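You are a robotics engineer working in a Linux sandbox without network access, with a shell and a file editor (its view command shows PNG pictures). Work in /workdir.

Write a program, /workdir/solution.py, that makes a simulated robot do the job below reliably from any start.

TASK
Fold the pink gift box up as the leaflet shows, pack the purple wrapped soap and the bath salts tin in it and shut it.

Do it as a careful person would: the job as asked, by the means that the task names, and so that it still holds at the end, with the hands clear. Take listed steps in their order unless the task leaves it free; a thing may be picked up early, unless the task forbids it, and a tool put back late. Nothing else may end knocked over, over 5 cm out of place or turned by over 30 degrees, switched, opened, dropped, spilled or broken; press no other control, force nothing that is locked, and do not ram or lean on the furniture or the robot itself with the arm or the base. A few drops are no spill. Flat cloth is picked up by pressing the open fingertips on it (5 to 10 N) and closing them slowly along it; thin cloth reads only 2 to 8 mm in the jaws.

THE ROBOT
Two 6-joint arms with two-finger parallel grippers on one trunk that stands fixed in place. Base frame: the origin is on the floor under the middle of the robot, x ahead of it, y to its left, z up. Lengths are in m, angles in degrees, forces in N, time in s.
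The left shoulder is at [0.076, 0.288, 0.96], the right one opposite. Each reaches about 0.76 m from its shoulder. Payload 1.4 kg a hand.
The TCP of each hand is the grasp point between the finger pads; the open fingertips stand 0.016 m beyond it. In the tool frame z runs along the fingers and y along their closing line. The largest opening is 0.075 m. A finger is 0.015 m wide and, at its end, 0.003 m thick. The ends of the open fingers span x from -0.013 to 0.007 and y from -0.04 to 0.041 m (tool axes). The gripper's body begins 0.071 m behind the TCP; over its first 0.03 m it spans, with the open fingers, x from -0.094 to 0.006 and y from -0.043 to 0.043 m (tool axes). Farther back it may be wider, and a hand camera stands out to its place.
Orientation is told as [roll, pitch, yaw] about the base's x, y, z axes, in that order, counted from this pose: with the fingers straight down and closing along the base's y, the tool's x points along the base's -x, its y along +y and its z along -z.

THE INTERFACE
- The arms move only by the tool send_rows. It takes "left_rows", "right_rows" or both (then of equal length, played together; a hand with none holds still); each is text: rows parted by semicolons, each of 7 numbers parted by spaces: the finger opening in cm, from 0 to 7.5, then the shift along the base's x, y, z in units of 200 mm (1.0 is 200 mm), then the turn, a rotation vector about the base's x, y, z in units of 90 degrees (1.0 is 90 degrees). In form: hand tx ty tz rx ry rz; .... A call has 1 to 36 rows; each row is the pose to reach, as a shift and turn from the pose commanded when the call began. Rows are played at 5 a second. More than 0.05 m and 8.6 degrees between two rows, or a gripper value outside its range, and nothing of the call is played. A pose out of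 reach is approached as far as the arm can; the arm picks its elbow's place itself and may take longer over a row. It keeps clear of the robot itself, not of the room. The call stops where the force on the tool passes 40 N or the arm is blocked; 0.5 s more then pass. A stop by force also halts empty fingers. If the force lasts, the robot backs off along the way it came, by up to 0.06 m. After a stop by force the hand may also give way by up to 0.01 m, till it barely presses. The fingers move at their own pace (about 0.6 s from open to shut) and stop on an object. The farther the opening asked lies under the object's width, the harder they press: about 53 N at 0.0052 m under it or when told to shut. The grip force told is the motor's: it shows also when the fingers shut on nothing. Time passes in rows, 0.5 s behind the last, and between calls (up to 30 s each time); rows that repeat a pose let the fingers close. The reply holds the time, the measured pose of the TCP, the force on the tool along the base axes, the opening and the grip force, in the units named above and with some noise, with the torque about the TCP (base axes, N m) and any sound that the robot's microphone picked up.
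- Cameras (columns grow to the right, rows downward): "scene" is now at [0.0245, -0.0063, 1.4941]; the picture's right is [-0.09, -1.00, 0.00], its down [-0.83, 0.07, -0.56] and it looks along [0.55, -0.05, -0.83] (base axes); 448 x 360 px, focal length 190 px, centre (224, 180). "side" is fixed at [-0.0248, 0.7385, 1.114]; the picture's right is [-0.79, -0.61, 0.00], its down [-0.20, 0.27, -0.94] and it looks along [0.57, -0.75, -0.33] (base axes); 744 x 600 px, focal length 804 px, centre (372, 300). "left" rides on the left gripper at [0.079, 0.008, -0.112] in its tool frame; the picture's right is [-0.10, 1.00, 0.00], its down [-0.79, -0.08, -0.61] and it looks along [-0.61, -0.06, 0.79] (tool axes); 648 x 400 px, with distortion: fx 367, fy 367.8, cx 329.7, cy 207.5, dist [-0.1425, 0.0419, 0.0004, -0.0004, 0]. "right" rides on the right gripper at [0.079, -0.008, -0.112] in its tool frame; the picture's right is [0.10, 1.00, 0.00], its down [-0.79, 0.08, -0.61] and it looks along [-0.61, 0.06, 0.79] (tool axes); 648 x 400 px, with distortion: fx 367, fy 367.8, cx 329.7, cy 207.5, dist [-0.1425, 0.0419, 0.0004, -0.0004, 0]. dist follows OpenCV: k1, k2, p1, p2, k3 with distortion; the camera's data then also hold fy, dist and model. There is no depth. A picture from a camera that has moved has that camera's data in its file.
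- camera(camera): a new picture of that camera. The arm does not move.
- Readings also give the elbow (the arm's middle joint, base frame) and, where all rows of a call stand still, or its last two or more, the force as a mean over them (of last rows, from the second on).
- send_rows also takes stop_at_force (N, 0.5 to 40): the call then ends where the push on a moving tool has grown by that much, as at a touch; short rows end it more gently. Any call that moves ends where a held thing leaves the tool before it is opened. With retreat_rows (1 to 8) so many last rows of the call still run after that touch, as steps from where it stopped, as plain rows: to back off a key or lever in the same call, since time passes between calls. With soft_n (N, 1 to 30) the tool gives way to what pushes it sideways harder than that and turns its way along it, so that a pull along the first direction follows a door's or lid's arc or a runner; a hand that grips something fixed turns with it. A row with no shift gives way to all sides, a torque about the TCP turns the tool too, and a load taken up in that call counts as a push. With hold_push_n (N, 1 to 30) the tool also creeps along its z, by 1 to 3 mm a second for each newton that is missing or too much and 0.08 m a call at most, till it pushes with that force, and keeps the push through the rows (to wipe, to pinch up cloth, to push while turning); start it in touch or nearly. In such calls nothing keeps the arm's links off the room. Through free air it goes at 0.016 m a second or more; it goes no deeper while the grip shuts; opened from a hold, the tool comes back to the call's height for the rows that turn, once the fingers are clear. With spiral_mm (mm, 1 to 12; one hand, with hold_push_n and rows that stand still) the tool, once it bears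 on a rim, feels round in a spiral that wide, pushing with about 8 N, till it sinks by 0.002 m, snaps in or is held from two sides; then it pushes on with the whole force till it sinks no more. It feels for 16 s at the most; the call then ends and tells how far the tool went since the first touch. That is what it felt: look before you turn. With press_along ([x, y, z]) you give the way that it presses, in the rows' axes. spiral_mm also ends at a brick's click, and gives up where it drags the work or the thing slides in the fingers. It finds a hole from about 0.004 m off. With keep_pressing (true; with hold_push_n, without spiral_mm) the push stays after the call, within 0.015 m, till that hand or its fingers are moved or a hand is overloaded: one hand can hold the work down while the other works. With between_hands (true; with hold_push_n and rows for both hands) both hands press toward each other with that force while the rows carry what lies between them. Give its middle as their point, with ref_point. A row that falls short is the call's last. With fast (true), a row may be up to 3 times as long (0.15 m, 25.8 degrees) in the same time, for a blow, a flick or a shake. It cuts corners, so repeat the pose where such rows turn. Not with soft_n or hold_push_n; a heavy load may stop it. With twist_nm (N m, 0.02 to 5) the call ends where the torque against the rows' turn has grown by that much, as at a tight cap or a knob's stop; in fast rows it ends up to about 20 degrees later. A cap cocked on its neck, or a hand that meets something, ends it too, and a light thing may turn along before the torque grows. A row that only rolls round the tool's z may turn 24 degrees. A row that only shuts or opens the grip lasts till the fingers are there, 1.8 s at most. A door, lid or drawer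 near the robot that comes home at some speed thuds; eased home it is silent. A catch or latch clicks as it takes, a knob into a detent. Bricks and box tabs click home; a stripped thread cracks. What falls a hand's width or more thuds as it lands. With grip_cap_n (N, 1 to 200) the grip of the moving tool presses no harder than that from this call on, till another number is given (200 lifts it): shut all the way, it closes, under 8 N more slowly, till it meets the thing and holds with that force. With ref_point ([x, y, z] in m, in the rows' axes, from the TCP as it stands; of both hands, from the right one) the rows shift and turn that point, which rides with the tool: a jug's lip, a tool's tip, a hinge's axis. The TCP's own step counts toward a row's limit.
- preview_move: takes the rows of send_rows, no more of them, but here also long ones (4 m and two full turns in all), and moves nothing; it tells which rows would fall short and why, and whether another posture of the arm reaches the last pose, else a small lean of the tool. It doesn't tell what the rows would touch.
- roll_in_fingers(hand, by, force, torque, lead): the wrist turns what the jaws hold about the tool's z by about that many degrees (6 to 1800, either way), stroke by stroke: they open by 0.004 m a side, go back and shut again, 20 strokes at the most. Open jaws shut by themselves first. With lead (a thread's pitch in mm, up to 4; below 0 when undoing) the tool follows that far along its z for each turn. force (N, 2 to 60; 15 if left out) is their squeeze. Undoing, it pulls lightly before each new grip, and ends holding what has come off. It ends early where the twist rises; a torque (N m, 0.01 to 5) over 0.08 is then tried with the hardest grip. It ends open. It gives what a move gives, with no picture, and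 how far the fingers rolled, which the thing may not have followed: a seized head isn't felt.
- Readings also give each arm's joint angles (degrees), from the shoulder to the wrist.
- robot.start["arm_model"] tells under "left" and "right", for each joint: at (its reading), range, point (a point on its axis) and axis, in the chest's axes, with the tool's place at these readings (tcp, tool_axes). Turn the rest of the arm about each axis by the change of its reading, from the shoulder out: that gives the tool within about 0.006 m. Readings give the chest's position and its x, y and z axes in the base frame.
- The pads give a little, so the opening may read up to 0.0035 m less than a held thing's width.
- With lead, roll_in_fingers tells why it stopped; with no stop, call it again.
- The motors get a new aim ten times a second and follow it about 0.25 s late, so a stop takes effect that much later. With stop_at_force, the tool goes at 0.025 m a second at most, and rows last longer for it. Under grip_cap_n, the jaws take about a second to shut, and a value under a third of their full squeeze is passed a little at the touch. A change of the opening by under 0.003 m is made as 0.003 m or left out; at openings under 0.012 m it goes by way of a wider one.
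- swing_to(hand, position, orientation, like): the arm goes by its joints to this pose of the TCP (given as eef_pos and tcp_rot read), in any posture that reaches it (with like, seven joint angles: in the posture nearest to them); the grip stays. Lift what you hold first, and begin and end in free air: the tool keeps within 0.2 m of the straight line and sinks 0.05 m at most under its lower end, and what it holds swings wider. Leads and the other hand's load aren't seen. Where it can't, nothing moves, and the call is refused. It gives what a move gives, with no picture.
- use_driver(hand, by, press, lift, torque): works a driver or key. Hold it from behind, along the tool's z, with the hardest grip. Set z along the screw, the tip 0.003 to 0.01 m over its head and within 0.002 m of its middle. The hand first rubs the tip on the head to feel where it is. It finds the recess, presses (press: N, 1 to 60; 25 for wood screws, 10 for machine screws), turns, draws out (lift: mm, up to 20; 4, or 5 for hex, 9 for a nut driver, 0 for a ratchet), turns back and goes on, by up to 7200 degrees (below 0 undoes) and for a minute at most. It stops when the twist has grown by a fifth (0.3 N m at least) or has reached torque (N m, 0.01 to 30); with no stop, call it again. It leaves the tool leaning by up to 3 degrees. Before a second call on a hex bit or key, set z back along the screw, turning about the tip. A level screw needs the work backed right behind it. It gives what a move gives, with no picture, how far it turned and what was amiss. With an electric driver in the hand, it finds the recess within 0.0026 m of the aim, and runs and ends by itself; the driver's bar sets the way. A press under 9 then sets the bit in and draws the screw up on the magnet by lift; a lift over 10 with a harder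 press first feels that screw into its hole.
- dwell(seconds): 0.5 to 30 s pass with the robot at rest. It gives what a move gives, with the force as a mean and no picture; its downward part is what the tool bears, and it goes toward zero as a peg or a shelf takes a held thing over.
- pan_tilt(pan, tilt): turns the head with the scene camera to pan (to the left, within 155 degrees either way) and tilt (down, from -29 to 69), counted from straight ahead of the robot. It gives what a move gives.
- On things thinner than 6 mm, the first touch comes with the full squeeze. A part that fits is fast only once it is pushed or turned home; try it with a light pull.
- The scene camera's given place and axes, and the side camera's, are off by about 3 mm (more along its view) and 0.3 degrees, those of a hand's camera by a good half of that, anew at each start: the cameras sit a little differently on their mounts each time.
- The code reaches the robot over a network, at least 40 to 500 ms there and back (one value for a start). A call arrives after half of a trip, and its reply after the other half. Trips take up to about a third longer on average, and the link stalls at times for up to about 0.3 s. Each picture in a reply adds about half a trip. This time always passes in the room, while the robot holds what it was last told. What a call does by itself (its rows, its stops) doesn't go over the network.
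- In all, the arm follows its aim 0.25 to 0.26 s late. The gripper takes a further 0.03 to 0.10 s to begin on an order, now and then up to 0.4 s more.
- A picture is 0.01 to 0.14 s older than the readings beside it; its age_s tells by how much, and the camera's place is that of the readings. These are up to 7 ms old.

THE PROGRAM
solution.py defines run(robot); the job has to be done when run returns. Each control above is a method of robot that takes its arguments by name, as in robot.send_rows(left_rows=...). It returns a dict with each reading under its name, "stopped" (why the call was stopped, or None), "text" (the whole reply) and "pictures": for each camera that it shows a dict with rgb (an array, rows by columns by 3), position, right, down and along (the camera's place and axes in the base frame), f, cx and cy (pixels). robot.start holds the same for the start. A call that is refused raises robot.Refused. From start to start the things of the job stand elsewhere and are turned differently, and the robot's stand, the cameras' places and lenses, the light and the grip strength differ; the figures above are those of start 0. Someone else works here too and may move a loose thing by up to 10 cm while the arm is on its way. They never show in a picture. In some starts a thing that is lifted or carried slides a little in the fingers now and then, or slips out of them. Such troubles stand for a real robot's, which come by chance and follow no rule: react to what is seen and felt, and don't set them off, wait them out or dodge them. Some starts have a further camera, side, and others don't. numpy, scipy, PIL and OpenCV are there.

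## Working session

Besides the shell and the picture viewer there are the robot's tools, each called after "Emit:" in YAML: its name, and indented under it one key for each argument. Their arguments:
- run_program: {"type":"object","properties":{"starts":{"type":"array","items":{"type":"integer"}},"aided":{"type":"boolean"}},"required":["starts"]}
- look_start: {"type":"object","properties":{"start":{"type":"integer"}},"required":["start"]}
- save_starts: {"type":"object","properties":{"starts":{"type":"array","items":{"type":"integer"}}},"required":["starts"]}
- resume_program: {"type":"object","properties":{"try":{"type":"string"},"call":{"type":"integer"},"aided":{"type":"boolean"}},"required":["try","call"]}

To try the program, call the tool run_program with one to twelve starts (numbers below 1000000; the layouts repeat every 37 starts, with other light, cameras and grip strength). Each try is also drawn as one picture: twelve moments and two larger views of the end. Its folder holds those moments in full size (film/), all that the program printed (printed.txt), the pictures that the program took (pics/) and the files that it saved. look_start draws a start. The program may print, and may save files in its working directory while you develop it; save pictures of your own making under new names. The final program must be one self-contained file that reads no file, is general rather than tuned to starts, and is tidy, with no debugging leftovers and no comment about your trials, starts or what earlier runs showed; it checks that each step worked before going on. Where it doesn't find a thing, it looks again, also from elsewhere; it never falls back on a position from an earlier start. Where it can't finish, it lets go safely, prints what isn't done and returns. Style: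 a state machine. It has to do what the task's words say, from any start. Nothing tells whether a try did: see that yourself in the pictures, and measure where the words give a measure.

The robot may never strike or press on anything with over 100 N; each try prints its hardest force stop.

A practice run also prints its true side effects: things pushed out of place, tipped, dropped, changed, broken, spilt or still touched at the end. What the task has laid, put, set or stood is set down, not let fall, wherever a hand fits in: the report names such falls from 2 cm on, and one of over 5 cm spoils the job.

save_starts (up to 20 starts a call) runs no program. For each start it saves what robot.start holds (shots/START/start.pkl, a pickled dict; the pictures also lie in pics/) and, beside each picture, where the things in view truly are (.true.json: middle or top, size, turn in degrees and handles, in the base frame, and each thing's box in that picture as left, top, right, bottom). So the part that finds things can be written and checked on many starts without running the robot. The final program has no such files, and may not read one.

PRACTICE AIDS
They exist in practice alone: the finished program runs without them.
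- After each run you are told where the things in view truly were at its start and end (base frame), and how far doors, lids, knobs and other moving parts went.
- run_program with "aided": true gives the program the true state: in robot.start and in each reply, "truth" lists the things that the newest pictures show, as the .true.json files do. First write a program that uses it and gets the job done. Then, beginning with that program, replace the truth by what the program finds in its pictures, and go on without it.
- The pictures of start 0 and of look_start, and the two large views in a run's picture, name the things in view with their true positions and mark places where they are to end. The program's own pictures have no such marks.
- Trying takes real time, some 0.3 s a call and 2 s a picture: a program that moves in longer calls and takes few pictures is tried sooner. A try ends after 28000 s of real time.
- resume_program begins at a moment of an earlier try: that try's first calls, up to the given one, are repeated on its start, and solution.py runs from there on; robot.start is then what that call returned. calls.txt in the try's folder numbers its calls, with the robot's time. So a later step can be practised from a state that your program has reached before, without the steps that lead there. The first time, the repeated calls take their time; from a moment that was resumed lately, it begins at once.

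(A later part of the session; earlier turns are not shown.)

View /tmp/end_pic.png

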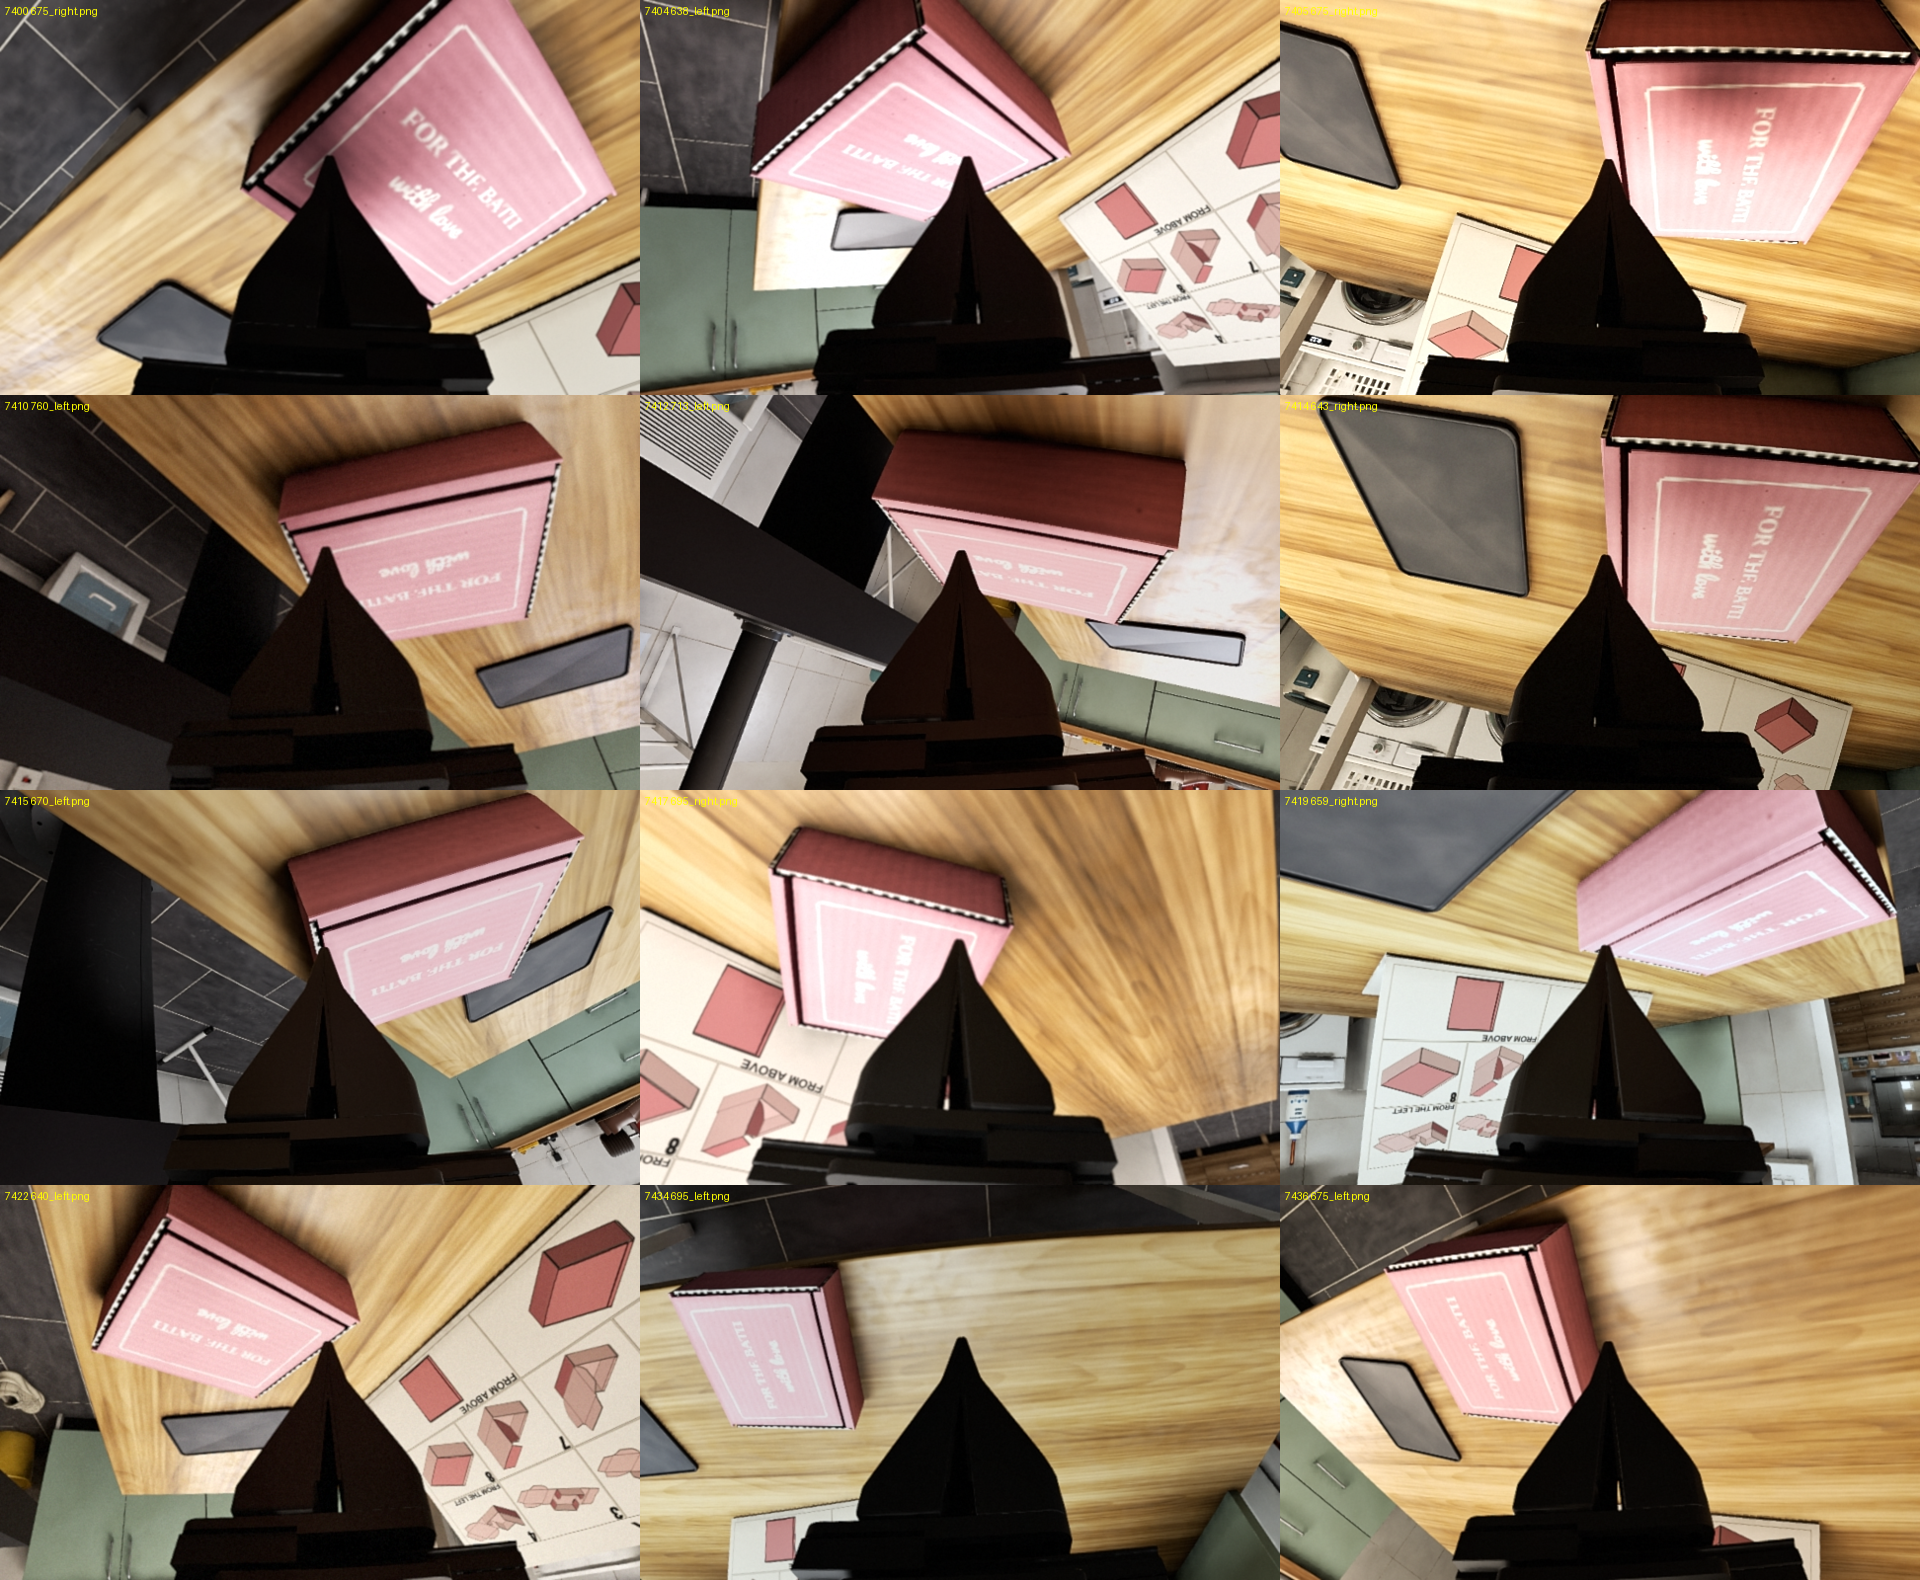

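View /tmp/end_film.png

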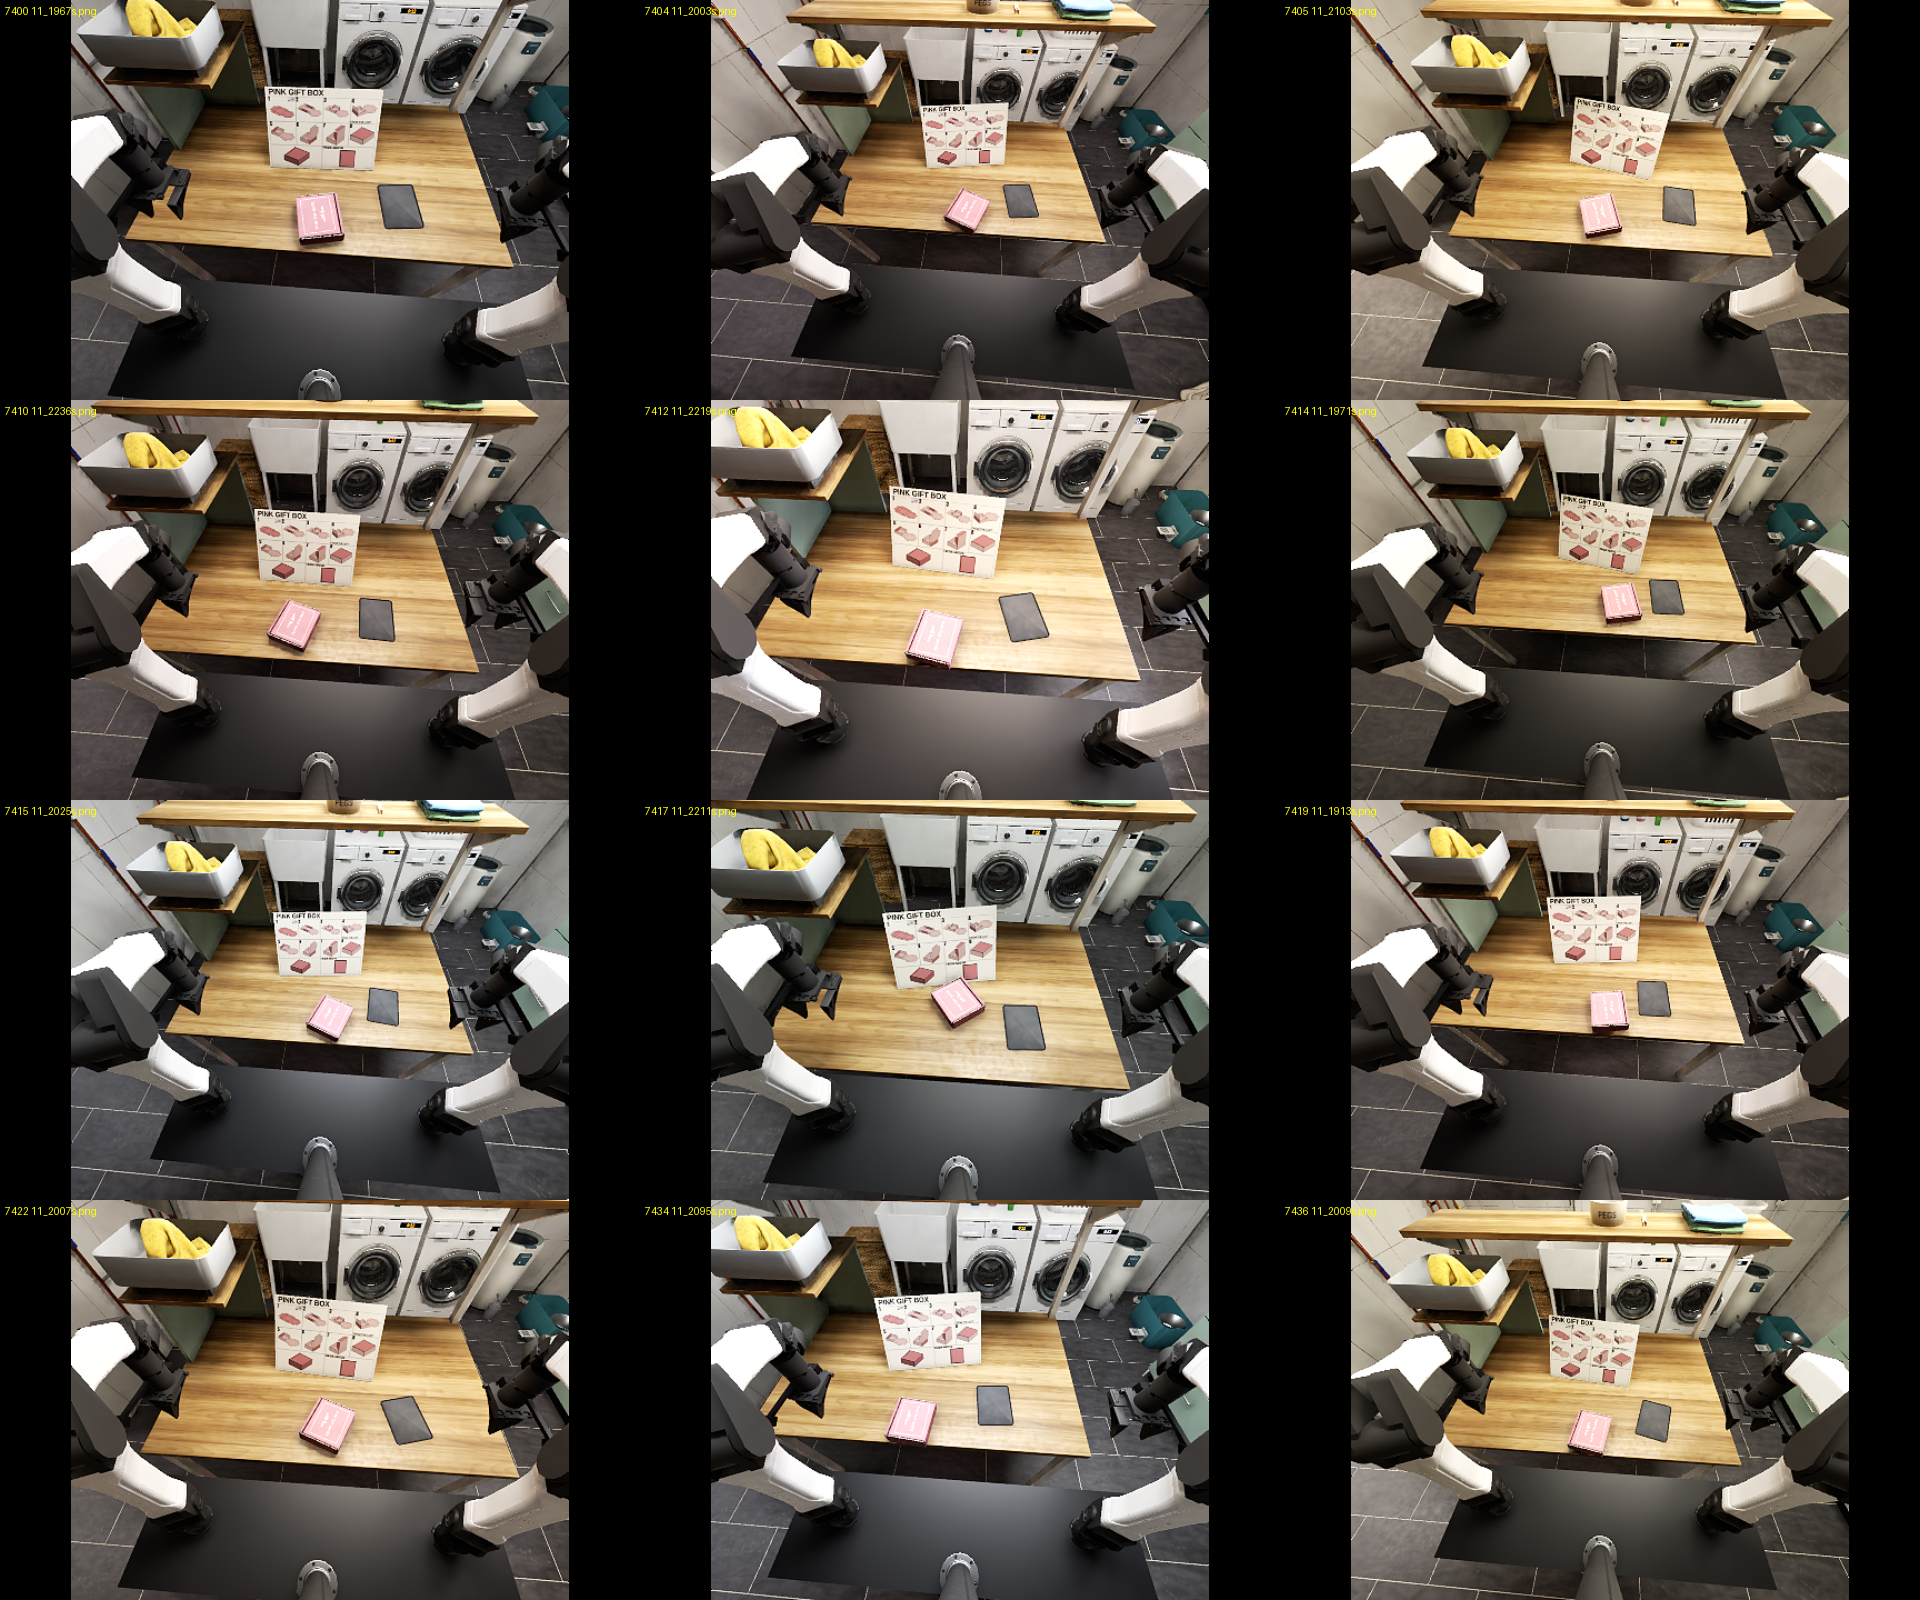

